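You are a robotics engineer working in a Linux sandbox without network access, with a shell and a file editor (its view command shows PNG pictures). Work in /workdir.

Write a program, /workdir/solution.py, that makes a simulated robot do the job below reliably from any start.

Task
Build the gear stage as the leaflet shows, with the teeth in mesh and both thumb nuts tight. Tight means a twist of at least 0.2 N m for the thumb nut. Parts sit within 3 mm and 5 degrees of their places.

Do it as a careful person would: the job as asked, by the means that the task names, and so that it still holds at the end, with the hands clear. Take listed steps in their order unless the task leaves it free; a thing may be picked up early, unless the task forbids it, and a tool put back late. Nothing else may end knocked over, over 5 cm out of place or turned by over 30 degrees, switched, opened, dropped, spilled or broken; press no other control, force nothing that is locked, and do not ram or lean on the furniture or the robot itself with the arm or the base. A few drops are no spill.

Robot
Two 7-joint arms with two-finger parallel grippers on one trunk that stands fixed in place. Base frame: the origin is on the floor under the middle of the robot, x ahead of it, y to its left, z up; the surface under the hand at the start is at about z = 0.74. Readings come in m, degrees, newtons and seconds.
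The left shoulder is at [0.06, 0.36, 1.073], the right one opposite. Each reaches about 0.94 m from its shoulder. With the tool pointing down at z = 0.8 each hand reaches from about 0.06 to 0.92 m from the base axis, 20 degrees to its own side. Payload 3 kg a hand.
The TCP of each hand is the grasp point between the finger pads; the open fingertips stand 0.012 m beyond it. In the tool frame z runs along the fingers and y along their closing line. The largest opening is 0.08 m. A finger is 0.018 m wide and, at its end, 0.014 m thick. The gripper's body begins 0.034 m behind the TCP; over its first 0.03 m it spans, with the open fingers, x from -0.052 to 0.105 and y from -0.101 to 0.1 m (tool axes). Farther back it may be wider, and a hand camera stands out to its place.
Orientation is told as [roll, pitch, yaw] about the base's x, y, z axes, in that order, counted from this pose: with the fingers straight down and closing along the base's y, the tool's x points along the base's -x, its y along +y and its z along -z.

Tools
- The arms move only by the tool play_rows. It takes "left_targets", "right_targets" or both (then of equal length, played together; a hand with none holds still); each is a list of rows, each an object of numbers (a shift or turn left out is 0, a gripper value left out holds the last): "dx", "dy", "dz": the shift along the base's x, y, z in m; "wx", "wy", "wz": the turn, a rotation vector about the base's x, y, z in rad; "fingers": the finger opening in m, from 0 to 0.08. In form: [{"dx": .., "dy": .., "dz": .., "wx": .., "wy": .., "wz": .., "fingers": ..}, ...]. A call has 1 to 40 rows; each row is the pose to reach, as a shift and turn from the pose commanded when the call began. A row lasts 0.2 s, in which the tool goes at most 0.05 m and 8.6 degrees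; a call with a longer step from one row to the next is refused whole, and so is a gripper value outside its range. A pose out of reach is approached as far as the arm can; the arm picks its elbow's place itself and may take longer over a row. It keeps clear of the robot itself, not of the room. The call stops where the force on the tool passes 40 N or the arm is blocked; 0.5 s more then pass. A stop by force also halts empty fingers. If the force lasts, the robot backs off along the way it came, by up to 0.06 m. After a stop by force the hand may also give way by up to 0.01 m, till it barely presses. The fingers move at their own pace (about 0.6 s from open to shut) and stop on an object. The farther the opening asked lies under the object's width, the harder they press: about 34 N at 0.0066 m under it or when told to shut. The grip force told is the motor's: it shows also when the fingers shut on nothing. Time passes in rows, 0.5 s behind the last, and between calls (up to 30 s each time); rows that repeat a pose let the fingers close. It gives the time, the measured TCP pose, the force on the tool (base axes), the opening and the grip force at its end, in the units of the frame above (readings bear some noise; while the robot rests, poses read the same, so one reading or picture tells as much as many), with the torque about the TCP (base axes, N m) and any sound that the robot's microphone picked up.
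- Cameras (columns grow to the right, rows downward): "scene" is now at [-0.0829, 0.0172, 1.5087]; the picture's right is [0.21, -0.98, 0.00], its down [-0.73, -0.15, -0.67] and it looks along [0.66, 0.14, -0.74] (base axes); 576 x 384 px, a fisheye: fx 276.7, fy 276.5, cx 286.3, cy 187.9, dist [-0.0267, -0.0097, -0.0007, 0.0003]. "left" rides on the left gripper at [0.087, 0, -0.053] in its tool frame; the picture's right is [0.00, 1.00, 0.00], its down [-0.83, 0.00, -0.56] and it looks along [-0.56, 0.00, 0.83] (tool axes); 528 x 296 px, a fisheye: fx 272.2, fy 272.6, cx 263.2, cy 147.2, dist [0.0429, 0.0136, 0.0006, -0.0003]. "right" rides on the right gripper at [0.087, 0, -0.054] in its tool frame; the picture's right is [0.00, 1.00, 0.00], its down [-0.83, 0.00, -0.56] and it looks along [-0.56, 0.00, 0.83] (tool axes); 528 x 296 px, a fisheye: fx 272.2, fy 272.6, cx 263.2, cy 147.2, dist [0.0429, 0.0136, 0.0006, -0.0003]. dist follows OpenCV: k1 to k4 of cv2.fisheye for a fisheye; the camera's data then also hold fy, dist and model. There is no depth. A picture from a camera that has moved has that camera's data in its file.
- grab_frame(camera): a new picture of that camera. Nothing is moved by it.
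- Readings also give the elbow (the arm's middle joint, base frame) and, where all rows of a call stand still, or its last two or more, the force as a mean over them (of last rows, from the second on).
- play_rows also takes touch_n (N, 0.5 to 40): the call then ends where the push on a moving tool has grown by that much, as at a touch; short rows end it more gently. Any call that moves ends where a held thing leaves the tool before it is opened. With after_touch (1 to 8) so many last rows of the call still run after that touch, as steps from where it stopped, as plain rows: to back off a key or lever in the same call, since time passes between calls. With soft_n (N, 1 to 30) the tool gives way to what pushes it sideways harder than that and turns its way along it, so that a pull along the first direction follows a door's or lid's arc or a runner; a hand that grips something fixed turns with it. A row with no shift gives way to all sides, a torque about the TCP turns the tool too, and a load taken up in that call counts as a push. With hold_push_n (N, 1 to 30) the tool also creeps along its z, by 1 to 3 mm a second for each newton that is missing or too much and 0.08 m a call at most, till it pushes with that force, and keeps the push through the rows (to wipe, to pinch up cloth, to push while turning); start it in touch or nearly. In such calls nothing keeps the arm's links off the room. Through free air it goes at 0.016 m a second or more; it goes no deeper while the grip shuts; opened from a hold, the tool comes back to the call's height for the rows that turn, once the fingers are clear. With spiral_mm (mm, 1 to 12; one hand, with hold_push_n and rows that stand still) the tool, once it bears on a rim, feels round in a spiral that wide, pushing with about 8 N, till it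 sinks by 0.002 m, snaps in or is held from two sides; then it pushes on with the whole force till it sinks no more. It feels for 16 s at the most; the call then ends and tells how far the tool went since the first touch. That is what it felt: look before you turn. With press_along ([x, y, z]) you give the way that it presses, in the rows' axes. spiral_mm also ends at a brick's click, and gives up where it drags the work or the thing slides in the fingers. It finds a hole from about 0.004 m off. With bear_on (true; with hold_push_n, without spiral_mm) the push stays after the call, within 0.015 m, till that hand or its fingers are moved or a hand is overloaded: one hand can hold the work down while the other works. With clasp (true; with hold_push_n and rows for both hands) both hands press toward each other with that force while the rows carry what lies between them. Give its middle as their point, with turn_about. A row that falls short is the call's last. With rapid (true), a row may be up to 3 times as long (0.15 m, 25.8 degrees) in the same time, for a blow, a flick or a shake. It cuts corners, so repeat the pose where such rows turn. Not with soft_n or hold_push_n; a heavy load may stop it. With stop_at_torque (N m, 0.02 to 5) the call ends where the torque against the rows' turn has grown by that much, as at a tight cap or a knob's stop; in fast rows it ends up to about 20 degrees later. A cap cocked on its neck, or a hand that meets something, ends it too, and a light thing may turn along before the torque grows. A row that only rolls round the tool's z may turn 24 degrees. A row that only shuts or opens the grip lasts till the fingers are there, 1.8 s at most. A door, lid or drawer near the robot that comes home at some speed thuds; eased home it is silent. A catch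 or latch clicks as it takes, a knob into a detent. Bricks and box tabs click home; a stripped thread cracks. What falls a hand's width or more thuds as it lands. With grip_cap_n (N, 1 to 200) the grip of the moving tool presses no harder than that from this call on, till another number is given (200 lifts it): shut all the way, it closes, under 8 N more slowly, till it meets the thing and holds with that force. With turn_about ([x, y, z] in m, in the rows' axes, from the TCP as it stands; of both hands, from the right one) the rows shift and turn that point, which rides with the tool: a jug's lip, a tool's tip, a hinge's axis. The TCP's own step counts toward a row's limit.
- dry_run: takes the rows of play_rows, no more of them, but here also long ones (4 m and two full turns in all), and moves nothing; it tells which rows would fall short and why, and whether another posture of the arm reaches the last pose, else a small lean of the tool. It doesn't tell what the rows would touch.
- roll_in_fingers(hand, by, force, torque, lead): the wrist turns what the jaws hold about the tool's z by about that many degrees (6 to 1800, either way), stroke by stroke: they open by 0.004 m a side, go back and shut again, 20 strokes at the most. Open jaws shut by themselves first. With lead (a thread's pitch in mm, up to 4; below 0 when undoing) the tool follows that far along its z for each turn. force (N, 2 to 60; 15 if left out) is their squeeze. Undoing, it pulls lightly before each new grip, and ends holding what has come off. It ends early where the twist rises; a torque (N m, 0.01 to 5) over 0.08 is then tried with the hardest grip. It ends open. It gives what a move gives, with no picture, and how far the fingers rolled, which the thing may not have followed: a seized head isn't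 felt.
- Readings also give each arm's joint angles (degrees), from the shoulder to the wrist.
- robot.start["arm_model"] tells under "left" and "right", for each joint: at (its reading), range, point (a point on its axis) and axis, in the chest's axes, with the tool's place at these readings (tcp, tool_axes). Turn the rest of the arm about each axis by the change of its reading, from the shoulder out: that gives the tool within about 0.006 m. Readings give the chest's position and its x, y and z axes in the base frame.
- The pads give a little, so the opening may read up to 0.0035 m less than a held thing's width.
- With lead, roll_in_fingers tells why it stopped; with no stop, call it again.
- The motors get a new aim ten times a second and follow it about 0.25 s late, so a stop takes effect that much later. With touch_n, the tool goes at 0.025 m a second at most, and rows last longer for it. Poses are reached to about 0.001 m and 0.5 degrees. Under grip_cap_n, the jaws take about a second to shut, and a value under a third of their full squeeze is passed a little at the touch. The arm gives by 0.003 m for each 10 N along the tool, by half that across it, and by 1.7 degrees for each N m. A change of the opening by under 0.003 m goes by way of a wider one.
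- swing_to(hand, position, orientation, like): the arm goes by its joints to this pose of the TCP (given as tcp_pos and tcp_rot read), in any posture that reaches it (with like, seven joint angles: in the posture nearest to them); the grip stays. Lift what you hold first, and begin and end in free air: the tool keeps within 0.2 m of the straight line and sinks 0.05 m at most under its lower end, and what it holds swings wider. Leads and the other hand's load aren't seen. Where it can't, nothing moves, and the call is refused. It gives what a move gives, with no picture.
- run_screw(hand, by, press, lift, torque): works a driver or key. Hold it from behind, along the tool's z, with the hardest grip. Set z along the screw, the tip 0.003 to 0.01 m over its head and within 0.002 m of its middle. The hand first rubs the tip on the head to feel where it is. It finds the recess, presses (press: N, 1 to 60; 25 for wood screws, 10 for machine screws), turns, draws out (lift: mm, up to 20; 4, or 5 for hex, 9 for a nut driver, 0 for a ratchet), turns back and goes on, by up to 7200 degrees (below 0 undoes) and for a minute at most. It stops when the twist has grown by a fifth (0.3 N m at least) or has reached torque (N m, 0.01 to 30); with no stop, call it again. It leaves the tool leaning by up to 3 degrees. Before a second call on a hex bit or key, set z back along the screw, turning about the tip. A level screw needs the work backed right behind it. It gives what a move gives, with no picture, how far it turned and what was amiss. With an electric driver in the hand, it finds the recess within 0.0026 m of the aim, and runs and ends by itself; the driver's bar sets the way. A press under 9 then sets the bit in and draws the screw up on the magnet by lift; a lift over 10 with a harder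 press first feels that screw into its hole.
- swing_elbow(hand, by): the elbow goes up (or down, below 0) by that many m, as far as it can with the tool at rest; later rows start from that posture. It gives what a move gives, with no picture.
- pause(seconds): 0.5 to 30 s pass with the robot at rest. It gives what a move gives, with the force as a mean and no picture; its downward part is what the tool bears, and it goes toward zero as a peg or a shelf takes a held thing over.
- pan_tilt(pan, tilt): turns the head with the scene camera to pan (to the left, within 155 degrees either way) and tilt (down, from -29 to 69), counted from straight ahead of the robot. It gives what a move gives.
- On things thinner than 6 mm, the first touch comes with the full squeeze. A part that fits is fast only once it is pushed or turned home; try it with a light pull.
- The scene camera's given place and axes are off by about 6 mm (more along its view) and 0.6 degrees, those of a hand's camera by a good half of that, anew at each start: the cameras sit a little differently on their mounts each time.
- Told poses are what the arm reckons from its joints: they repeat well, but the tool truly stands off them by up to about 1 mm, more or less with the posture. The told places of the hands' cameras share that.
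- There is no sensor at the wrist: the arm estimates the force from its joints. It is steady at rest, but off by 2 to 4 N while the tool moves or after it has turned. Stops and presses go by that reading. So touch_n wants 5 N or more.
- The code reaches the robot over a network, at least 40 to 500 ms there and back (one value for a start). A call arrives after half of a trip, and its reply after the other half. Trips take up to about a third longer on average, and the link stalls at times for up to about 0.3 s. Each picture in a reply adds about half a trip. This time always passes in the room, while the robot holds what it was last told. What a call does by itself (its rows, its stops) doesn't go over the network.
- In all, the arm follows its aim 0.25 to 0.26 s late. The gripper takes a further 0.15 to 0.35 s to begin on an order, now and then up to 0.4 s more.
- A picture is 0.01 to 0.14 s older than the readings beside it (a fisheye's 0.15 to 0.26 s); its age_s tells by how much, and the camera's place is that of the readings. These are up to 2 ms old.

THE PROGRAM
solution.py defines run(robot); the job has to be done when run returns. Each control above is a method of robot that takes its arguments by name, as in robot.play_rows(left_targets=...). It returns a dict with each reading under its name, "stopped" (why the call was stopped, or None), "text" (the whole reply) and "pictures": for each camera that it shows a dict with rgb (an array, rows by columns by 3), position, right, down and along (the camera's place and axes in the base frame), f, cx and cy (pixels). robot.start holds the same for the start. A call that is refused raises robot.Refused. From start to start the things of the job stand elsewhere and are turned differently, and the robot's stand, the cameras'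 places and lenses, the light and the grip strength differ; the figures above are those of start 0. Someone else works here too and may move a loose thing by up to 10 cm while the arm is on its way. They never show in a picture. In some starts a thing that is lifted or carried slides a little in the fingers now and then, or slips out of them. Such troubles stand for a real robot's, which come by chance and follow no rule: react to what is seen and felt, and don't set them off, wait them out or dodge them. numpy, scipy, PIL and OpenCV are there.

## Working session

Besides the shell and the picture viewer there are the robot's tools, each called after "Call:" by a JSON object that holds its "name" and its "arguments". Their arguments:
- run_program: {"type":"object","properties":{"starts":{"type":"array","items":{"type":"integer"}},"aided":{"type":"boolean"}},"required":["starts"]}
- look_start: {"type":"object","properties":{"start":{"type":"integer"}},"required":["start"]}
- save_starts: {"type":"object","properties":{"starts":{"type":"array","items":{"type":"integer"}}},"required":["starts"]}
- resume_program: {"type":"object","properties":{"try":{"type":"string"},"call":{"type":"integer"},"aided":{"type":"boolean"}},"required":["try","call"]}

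Start 0 reads:
t: 0.0
left_tcp_pos: [0.5716, 0.3655, 1.0172]
left_tcp_rot: [0.0, 0.1, -0.1]
left_ft_force: [0.0, 0.0, 0.0]
left_ft_torque: [0.0, 0.0, 0.0]
left_opening: 0.08
left_grasp_force: 0.0
left_joint angles: [-0.4, -2.5, -0.3, 129.9, 0.0, 52.6, -0.7]
left_elbow: [0.1289, 0.361, 1.3922]
right_tcp_pos: [0.51, -0.1077, 1.0411]
right_tcp_rot: [0.1, -0.1, 0.0]
right_ft_force: [0.0, 0.0, 0.0]
right_ft_torque: [0.0, 0.0, 0.0]
right_opening: 0.08
right_grasp_force: 0.1
right_joint angles: [24.7, -3.5, 4.5, 127.4, 0.3, 56.0, 29.0]
right_elbow: [0.114, -0.3281, 1.393]
chest position: [0.0, 0.0, 1.073]
chest axes: [[1.0, -0.0004, 0.0], [0.0004, 1.0, 0.0], [0.0, 0.0, 1.0]]
head pan, tilt: [12.0, 47.8]
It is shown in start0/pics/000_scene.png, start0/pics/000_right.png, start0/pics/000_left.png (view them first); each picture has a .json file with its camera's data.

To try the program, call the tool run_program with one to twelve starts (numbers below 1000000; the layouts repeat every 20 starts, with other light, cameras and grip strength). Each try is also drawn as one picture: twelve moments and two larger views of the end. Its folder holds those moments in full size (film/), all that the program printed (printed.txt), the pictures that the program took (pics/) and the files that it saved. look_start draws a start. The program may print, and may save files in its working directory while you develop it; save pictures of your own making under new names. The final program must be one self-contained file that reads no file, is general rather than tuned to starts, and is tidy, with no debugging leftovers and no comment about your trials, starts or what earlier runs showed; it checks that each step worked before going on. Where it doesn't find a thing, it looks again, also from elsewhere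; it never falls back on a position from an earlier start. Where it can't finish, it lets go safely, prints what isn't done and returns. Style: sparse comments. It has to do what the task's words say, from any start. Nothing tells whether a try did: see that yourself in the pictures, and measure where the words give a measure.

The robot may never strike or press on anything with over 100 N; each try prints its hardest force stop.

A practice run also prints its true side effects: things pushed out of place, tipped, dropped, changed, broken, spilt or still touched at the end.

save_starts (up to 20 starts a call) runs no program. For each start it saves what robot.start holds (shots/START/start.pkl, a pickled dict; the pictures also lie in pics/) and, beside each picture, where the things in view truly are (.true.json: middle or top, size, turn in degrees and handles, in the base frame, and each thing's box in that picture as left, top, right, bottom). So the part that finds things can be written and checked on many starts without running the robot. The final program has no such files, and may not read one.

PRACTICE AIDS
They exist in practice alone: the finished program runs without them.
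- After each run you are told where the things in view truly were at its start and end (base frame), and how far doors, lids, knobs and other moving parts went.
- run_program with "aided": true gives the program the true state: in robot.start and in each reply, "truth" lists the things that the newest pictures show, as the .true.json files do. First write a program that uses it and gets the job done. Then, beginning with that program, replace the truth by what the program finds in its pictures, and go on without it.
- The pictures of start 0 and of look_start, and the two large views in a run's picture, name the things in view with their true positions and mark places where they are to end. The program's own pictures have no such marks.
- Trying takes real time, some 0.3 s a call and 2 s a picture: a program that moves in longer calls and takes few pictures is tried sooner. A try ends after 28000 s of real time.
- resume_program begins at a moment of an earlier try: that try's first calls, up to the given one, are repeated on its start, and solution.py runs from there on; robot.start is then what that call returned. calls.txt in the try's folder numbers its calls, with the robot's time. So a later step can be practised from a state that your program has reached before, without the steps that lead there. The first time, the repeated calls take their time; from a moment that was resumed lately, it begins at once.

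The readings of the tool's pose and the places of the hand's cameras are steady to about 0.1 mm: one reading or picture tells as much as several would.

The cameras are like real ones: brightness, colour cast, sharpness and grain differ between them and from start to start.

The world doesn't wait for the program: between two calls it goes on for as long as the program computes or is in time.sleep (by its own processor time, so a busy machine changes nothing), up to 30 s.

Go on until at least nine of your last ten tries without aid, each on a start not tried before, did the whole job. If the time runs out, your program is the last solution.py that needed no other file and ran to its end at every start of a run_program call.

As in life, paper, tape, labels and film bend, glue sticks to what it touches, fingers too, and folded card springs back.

```bash
cd /workdir; ls -laR . | head -50; cat start0/pics/*.json; nproc; free -g; python3 -c "import cv2,scipy,numpy,sys;print(cv2.__version__,scipy.__version__,numpy.__version__,sys.version)"
```

```text
.:
total 16
drwxr-xr-x  4 agent agent 4096 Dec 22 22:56 .
drwxr-xr-x 22 root  root  4096 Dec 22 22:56 ..
drwxr-xr-x  2 agent agent 4096 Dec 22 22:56 pics
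drwxr-xr-x  3 agent agent 4096 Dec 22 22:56 start0

./pics:
total 8
drwxr-xr-x 2 agent agent 4096 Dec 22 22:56 .
drwxr-xr-x 4 agent agent 4096 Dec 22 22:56 ..

./start0:
total 12
drwxr-xr-x 3 agent agent 4096 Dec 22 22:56 .
drwxr-xr-x 4 agent agent 4096 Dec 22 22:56 ..
drwxr-xr-x 2 agent agent 4096 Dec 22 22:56 pics

./start0/pics:
total 776
drwxr-xr-x 2 agent agent   4096 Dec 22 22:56 .
drwxr-xr-x 3 agent agent   4096 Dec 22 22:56 ..
-rw-r--r-- 1 agent agent    271 Jan  1  1970 000_left.json
-rw-r--r-- 1 agent agent 211383 Jan  1  1970 000_left.png
-rw-r--r-- 1 agent agent    272 Jan  1  1970 000_right.json
-rw-r--r-- 1 agent agent 238441 Jan  1  1970 000_right.png
-rw-r--r-- 1 agent agent    277 Jan  1  1970 000_scene.json
-rw-r--r-- 1 agent agent 317497 Jan  1  1970 000_scene.png
{"position": [0.4846, 0.3661, 1.0706], "right": [0.002, 1.0, 0.0005], "down": [0.8278, -0.0019, 0.5611], "along": [0.5611, -0.0007, -0.8278], "f": 272.2, "cx": 263.2, "cy": 147.2, "fy": 272.6, "dist": [0.0429, 0.0136, 0.0006, -0.0003], "model": "fisheye", "age_s": 0.178}{"position": [0.4225, -0.1084, 1.0944], "right": [0.0006, 1.0, 0.0018], "down": [0.8264, -0.0015, 0.5632], "along": [0.5632, 0.0012, -0.8264], "f": 272.2, "cx": 263.2, "cy": 147.2, "fy": 272.6, "dist": [0.0429, 0.0136, 0.0006, -0.0003], "model": "fisheye", "age_s": 0.231}{"position": [-0.0829, 0.0172, 1.5087], "right": [0.2067, -0.9784, 0.0], "down": [-0.7252, -0.1532, -0.6713], "along": [0.6568, 0.1388, -0.7412], "f": 276.7, "cx": 286.3, "cy": 187.9, "fy": 276.5, "dist": [-0.0267, -0.0097, -0.0007, 0.0003], "model": "fisheye", "age_s": 0.223}2
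               total        used        free      shared  buff/cache   available
Mem:               3           0           3           0           0           3
Swap:              0           0           0
4.12.0 1.16.1 2.3.5 3.13.15 (main, Aug  5 2026, 12:25:43) [GCC 15.3.0]
```

View /workdir/start0/pics/000_scene.png

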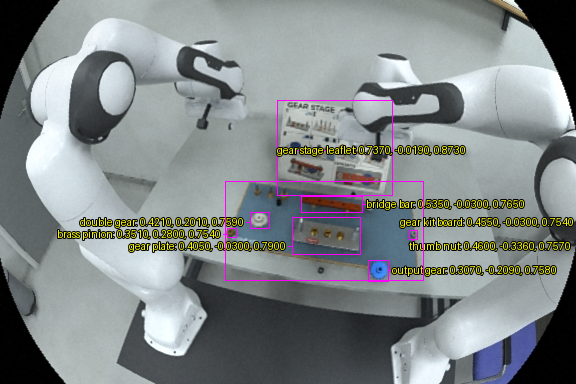

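View /workdir/start0/pics/000_right.png

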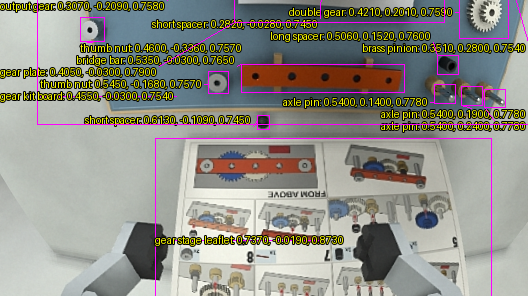

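View /workdir/start0/pics/000_left.png

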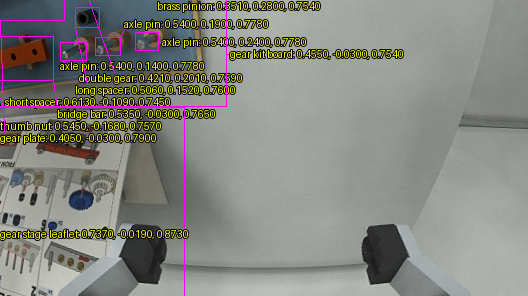

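Call:
{"name": "save_starts", "arguments": {"starts": [0,1,2,3,4,5,6,7,8,9]}}

```text
shots/0: start.pkl, pics/000_scene.true.json, pics/000_right.true.json, pics/000_left.true.json
shots/1: start.pkl, pics/000_scene.true.json, pics/000_right.true.json, pics/000_left.true.json
shots/2: start.pkl, pics/000_scene.true.json, pics/000_right.true.json, pics/000_left.true.json
shots/3: start.pkl, pics/000_scene.true.json, pics/000_right.true.json, pics/000_left.true.json
shots/4: start.pkl, pics/000_scene.true.json, pics/000_right.true.json, pics/000_left.true.json
shots/5: start.pkl, pics/000_scene.true.json, pics/000_right.true.json, pics/000_left.true.json
shots/6: start.pkl, pics/000_scene.true.json, pics/000_right.true.json, pics/000_left.true.json
shots/7: start.pkl, pics/000_scene.true.json, pics/000_right.true.json, pics/000_left.true.json
shots/8: start.pkl, pics/000_scene.true.json, pics/000_right.true.json, pics/000_left.true.json
shots/9: start.pkl, pics/000_scene.true.json, pics/000_right.true.json, pics/000_left.true.json
```

Call:
{"name": "look_start", "arguments": {"start": 1}}

```text
t: 0.0
left_tcp_pos: [0.4066, 0.058, 1.0672]
left_tcp_rot: [0.0, 0.0, 0.0]
left_ft_force: [0.0, 0.0, 0.0]
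left_ft_torque: [0.0, 0.0, 0.0]
left_opening: 0.08
left_grasp_force: 0.1
left_joint angles: [31.7, -14.9, 8.9, 135.4, 2.7, 59.4, 39.0]
left_elbow: [0.0511, 0.35, 1.399]
right_tcp_pos: [0.4302, -0.3488, 1.1004]
right_tcp_rot: [0.0, -0.1, 0.1]
right_ft_force: [0.0, 0.0, 0.0]
right_ft_torque: [0.0, 0.0, 0.0]
right_opening: 0.08
right_grasp_force: 0.1
right_joint angles: [1.9, -33.1, -0.1, 146.3, -0.1, 66.7, 1.7]
right_elbow: [-0.0429, -0.3639, 1.383]
chest position: [-0.0, 0.0, 1.073]
chest axes: [[1.0, 0.0, 0.0], [0.0, 1.0, 0.0], [0.0, 0.0, 1.0]]
head pan, tilt: [-8.3, 46.1]
pictures: runs/002_start1/pics/000_scene.png, runs/002_start1/pics/000_right.png, runs/002_start1/pics/000_left.png
```

```bash
cd /workdir; ls -R shots/0; cat shots/0/pics/000_scene.true.json; echo; cat shots/0/pics/000_right.true.json; python3 -c "
import pickle
s=pickle.load(open('shots/0/start.pkl','rb'))
for k,v in s.items():
    if k=='pictures':
        for c,p in v.items(): print(c,{a:(b if a!='rgb' else b.shape) for a,b in p.items()})
    else: print(k,v)
"
```

```text
shots/0:
pics
start.pkl

shots/0/pics:
000_left.json
000_left.png
000_left.true.json
000_right.json
000_right.png
000_right.true.json
000_scene.json
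000_scene.png
000_scene.true.json
{"time_s": 0.0, "things": [{"name": "axle pin", "centre": [0.54, 0.14, 0.778], "size": [0.01, 0.01, 0.058], "yaw": -90.0, "tilt": 0, "foot_top_z": [0.749, 0.807]}, {"name": "axle pin", "centre": [0.54, 0.19, 0.778], "size": [0.01, 0.01, 0.058], "yaw": -90.0, "tilt": 0, "foot_top_z": [0.749, 0.807]}, {"name": "axle pin", "centre": [0.54, 0.24, 0.778], "size": [0.01, 0.01, 0.058], "yaw": -90.0, "tilt": 0, "foot_top_z": [0.749, 0.807]}, {"name": "brass pinion", "centre": [0.351, 0.28, 0.754], "size": [0.032, 0.031, 0.01], "yaw": 139.0, "tilt": 0, "foot_top_z": [0.749, 0.759], "box": [227, 228, 236, 237]}, {"name": "double gear", "centre": [0.421, 0.201, 0.759], "size": [0.059, 0.059, 0.021], "yaw": 89.0, "tilt": 0, "foot_top_z": [0.749, 0.77], "box": [250, 212, 269, 228]}, {"name": "output gear", "centre": [0.307, -0.209, 0.758], "size": [0.059, 0.059, 0.021], "yaw": -9.0, "tilt": 15, "foot_top_z": [0.739, 0.777], "box": [368, 260, 388, 281]}, {"name": "short spacer", "centre": [0.282, -0.028, 0.745], "size": [0.018, 0.018, 0.011], "yaw": 114.0, "tilt": 0, "foot_top_z": [0.74, 0.751]}, {"name": "short spacer", "centre": [0.613, -0.109, 0.745], "size": [0.018, 0.018, 0.011], "yaw": -48.0, "tilt": 0, "foot_top_z": [0.74, 0.751]}, {"name": "long spacer", "centre": [0.506, 0.152, 0.76], "size": [0.018, 0.018, 0.022], "yaw": -91.0, "tilt": 0, "foot_top_z": [0.749, 0.771]}, {"name": "bridge bar", "centre": [0.535, -0.03, 0.765], "size": [0.212, 0.028, 0.008], "yaw": -90.0, "tilt": 0, "foot_top_z": [0.761, 0.769], "box": [301, 196, 362, 212]}, {"name": "thumb nut", "centre": [0.545, -0.168, 0.757], "size": [0.026, 0.026, 0.016], "yaw": 46.0, "tilt": 0, "foot_top_z": [0.749, 0.765]}, {"name": "thumb nut", "centre": [0.46, -0.336, 0.757], "size": [0.026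, 0.026, 0.016], "yaw": 81.0, "tilt": 0, "foot_top_z": [0.749, 0.765], "box": [409, 230, 417, 239]}, {"name": "gear plate", "centre": [0.405, -0.03, 0.79], "size": [0.216, 0.084, 0.083], "yaw": -90.0, "tilt": 0, "foot_top_z": [0.749, 0.832], "box": [292, 217, 360, 254]}, {"name": "gear kit board", "centre": [0.455, -0.03, 0.754], "size": [0.64, 0.28, 0.029], "yaw": -90.0, "tilt": 0, "foot_top_z": [0.74, 0.769], "box": [225, 181, 423, 280]}, {"name": "gear stage leaflet", "centre": [0.737, -0.019, 0.873], "size": [0.42, 0.193, 0.265], "yaw": -90.0, "tilt": 0, "foot_top_z": [0.74, 1.005], "box": [277, 100, 392, 195]}]}
{"time_s": 0.0, "things": [{"name": "axle pin", "centre": [0.54, 0.14, 0.778], "size": [0.01, 0.01, 0.058], "yaw": -90.0, "tilt": 0, "foot_top_z": [0.749, 0.807], "box": [434, 84, 455, 103]}, {"name": "axle pin", "centre": [0.54, 0.19, 0.778], "size": [0.01, 0.01, 0.058], "yaw": -90.0, "tilt": 0, "foot_top_z": [0.749, 0.807], "box": [461, 86, 482, 105]}, {"name": "axle pin", "centre": [0.54, 0.24, 0.778], "size": [0.01, 0.01, 0.058], "yaw": -90.0, "tilt": 0, "foot_top_z": [0.749, 0.807], "box": [484, 89, 505, 107]}, {"name": "brass pinion", "centre": [0.351, 0.28, 0.754], "size": [0.032, 0.031, 0.01], "yaw": 139.0, "tilt": 0, "foot_top_z": [0.749, 0.759], "box": [514, -43, 546, -6]}, {"name": "double gear", "centre": [0.421, 0.201, 0.759], "size": [0.059, 0.059, 0.021], "yaw": 89.0, "tilt": 0, "foot_top_z": [0.749, 0.77], "box": [459, -19, 508, 38]}, {"name": "output gear", "centre": [0.307, -0.209, 0.758], "size": [0.059, 0.059, 0.021], "yaw": -9.0, "tilt": 15, "foot_top_z": [0.739, 0.777], "box": [140, -134, 205, -77]}, {"name": "short spacer", "centre": [0.282, -0.028, 0.745], "size": [0.018, 0.018, 0.011], "yaw": 114.0, "tilt": 0, "foot_top_z": [0.74, 0.751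], "box": [324, -138, 346, -118]}, {"name": "short spacer", "centre": [0.613, -0.109, 0.745], "size": [0.018, 0.018, 0.011], "yaw": -48.0, "tilt": 0, "foot_top_z": [0.74, 0.751], "box": [257, 115, 269, 129]}, {"name": "long spacer", "centre": [0.506, 0.152, 0.76], "size": [0.018, 0.018, 0.022], "yaw": -91.0, "tilt": 0, "foot_top_z": [0.749, 0.771], "box": [437, 55, 458, 74]}, {"name": "bridge bar", "centre": [0.535, -0.03, 0.765], "size": [0.212, 0.028, 0.008], "yaw": -90.0, "tilt": 0, "foot_top_z": [0.761, 0.769], "box": [241, 64, 404, 92]}, {"name": "thumb nut", "centre": [0.545, -0.168, 0.757], "size": [0.026, 0.026, 0.016], "yaw": 46.0, "tilt": 0, "foot_top_z": [0.749, 0.765], "box": [208, 71, 228, 93]}, {"name": "thumb nut", "centre": [0.46, -0.336, 0.757], "size": [0.026, 0.026, 0.016], "yaw": 81.0, "tilt": 0, "foot_top_z": [0.749, 0.765], "box": [80, 17, 104, 41]}, {"name": "gear plate", "centre": [0.405, -0.03, 0.79], "size": [0.216, 0.084, 0.083], "yaw": -90.0, "tilt": 0, "foot_top_z": [0.749, 0.832], "box": [234, -68, 444, 22]}, {"name": "gear kit board", "centre": [0.455, -0.03, 0.754], "size": [0.64, 0.28, 0.029], "yaw": -90.0, "tilt": 0, "foot_top_z": [0.74, 0.769], "box": [37, -78, 567, 124]}, {"name": "gear stage leaflet", "centre": [0.737, -0.019, 0.873], "size": [0.42, 0.193, 0.265], "yaw": -90.0, "tilt": 0, "foot_top_z": [0.74, 1.005], "box": [155, 138, 491, 340]}]}stopped None
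text t: 0.0
left_tcp_pos: [0.5716, 0.3655, 1.0172]
left_tcp_rot: [0.0, 0.1, -0.1]
left_ft_force: [0.0, 0.0, 0.0]
left_ft_torque: [0.0, 0.0, 0.0]
left_opening: 0.08
left_grasp_force: 0.0
left_joint angles: [-0.4, -2.5, -0.3, 129.9, 0.0, 52.6, -0.7]
left_elbow: [0.1289, 0.361, 1.3922]
right_tcp_pos: [0.51, -0.1077, 1.0411]
right_tcp_rot: [0.1, -0.1, 0.0]
right_ft_force: [0.0, 0.0, 0.0]
right_ft_torque: [0.0, 0.0, 0.0]
right_opening: 0.08
right_grasp_force: 0.1
right_joint angles: [24.7, -3.5, 4.5, 127.4, 0.3, 56.0, 29.0]
right_elbow: [0.114, -0.3281, 1.393]
chest position: [0.0, 0.0, 1.073]
chest axes: [[1.0, -0.0004, 0.0], [0.0004, 1.0, 0.0], [0.0, 0.0, 1.0]]
head pan, tilt: [12.0, 47.8]
t 0.0
left_tcp_pos [0.5716, 0.3655, 1.0172]
left_tcp_rot [0.0, 0.1, -0.1]
left_ft_force [0.0, 0.0, 0.0]
left_ft_torque [0.0, 0.0, 0.0]
left_opening 0.08
left_grasp_force 0.0
left_joint angles [-0.4, -2.5, -0.3, 129.9, 0.0, 52.6, -0.7]
left_elbow [0.1289, 0.361, 1.3922]
right_tcp_pos [0.51, -0.1077, 1.0411]
right_tcp_rot [0.1, -0.1, 0.0]
right_ft_force [0.0, 0.0, 0.0]
right_ft_torque [0.0, 0.0, 0.0]
right_opening 0.08
right_grasp_force 0.1
right_joint angles [24.7, -3.5, 4.5, 127.4, 0.3, 56.0, 29.0]
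right_elbow [0.114, -0.3281, 1.393]
chest position [0.0, 0.0, 1.073]
chest axes [[1.0, -0.0004, 0.0], [0.0004, 1.0, 0.0], [0.0, 0.0, 1.0]]
head pan, tilt [12.0, 47.8]
scene {'position': array([-0.0829,  0.0172,  1.5087]), 'right': array([ 0.2067, -0.9784,  0.    ]), 'down': array([-0.7252, -0.1532, -0.6713]), 'along': array([ 0.6568,  0.1388, -0.7412]), 'f': 276.7, 'cx': 286.3, 'cy': 187.9, 'fy': 276.5, 'dist': array([-0.0267, -0.0097, -0.0007,  0.0003]), 'model': 'fisheye', 'age_s': 0.223, 'rgb': (384, 576, 3)}
right {'position': array([ 0.4225, -0.1084,  1.0944]), 'right': array([6.0e-04, 1.0e+00, 1.8e-03]), 'down': array([ 0.8264, -0.0015,  0.5632]), 'along': array([ 0.5632,  0.0012, -0.8264]), 'f': 272.2, 'cx': 263.2, 'cy': 147.2, 'fy': 272.6, 'dist': array([ 0.0429,  0.0136,  0.0006, -0.0003]), 'model': 'fisheye', 'age_s': 0.231, 'rgb': (296, 528, 3)}
left {'position': array([0.4846, 0.3661, 1.0706]), 'right': array([2.e-03, 1.e+00, 5.e-04]), 'down': array([ 0.8278, -0.0019,  0.5611]), 'along': array([ 5.611e-01, -7.000e-04, -8.278e-01]), 'f': 272.2, 'cx': 263.2, 'cy': 147.2, 'fy': 272.6, 'dist': array([ 0.0429,  0.0136,  0.0006, -0.0003]), 'model': 'fisheye', 'age_s': 0.178, 'rgb': (296, 528, 3)}
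arm_model {'left': {'at': [-0.36, -2.49, -0.29, 129.94, -0.03, 52.62, -0.71], 'range': [[-164.0, 164.0], [-99.0, 99.0], [-164.0, 164.0], [6.0, 174.0], [-164.0, 164.0], [-33.0, 179.0], [-209.0, 119.0]], 'point': [[0.06, 0.36, 0.0], [0.06, 0.36, 0.0], [0.0463, 0.3599, 0.3157], [0.1287, 0.3608, 0.3193], [0.4837, 0.3648, 0.1513], [0.4837, 0.3648, 0.1513], [0.5715, 0.3658, 0.0442]], 'axis': [[0.0, 0.0, -1.0], [-0.0063, 1.0, 0.0], [0.0434, 0.0003, -0.9991], [-0.0113, 0.9999, -0.0002], [-0.7938, -0.0088, 0.6081], [-0.011, 0.9999, 0.0002], [0.0013, -0.0002, 1.0]], 'slides': [False, False, False, False, False, False, False], 'tcp': [0.5714, 0.3658, -0.0558], 'tool_axes': [[-1.0, 0.0015, 0.0013], [0.0015, 1.0, 0.0002], [-0.0013, 0.0002, -1.0]]}, 'right': {'at': [24.73, -3.54, 4.51, 127.43, 0.35, 56.0, 29.04], 'range': [[-164.0, 164.0], [-99.0, 99.0], [-164.0, 164.0], [6.0, 174.0], [-164.0, 164.0], [-33.0, 179.0], [-209.0, 119.0]], 'point': [[0.06, -0.36, 0.0], [0.06, -0.36, 0.0], [0.0423, -0.3682, 0.3154], [0.1141, -0.3279, 0.3205], [0.4328, -0.1504, 0.1748], [0.4328, -0.1504, 0.1748], [0.5098, -0.1076, 0.0679]], 'axis': [[0.0, 0.0, 1.0], [-0.4184, 0.9083, 0.0], [-0.0561, -0.0258, 0.9981], [-0.4884, 0.8726, -0.0049], [0.7256, 0.403, -0.5578], [-0.4854, 0.8743, 0.0002], [0.0015, 0.001, -1.0]], 'slides': [False, False, False, False, False, False, False], 'tcp': [0.51, -0.1075, -0.0321], 'tool_axes': [[-1.0, 0.0, -0.0015], [0.0, 1.0, 0.001], [0.0015, 0.001, -1.0]]}}
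```

View /workdir/runs/002_start1/pics/000_scene.png

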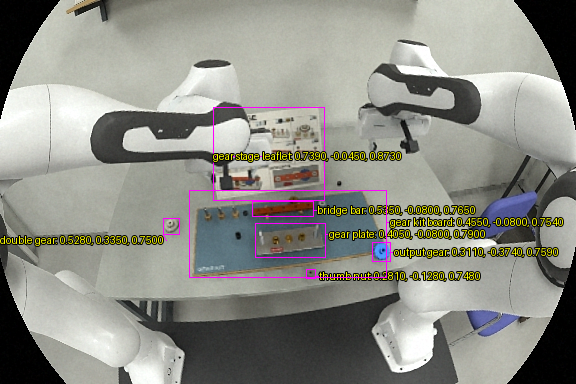

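Call:
{"name": "save_starts", "arguments": {"starts": [10,11,12,13,14,15,16,17,18,19]}}

```text
shots/10: start.pkl, pics/000_scene.true.json, pics/000_right.true.json, pics/000_left.true.json
shots/11: start.pkl, pics/000_scene.true.json, pics/000_right.true.json, pics/000_left.true.json
shots/12: start.pkl, pics/000_scene.true.json, pics/000_right.true.json, pics/000_left.true.json
shots/13: start.pkl, pics/000_scene.true.json, pics/000_right.true.json, pics/000_left.true.json
shots/14: start.pkl, pics/000_scene.true.json, pics/000_right.true.json, pics/000_left.true.json
shots/15: start.pkl, pics/000_scene.true.json, pics/000_right.true.json, pics/000_left.true.json
shots/16: start.pkl, pics/000_scene.true.json, pics/000_right.true.json, pics/000_left.true.json
shots/17: start.pkl, pics/000_scene.true.json, pics/000_right.true.json, pics/000_left.true.json
shots/18: start.pkl, pics/000_scene.true.json, pics/000_right.true.json, pics/000_left.true.json
shots/19: start.pkl, pics/000_scene.true.json, pics/000_right.true.json, pics/000_left.true.json
```

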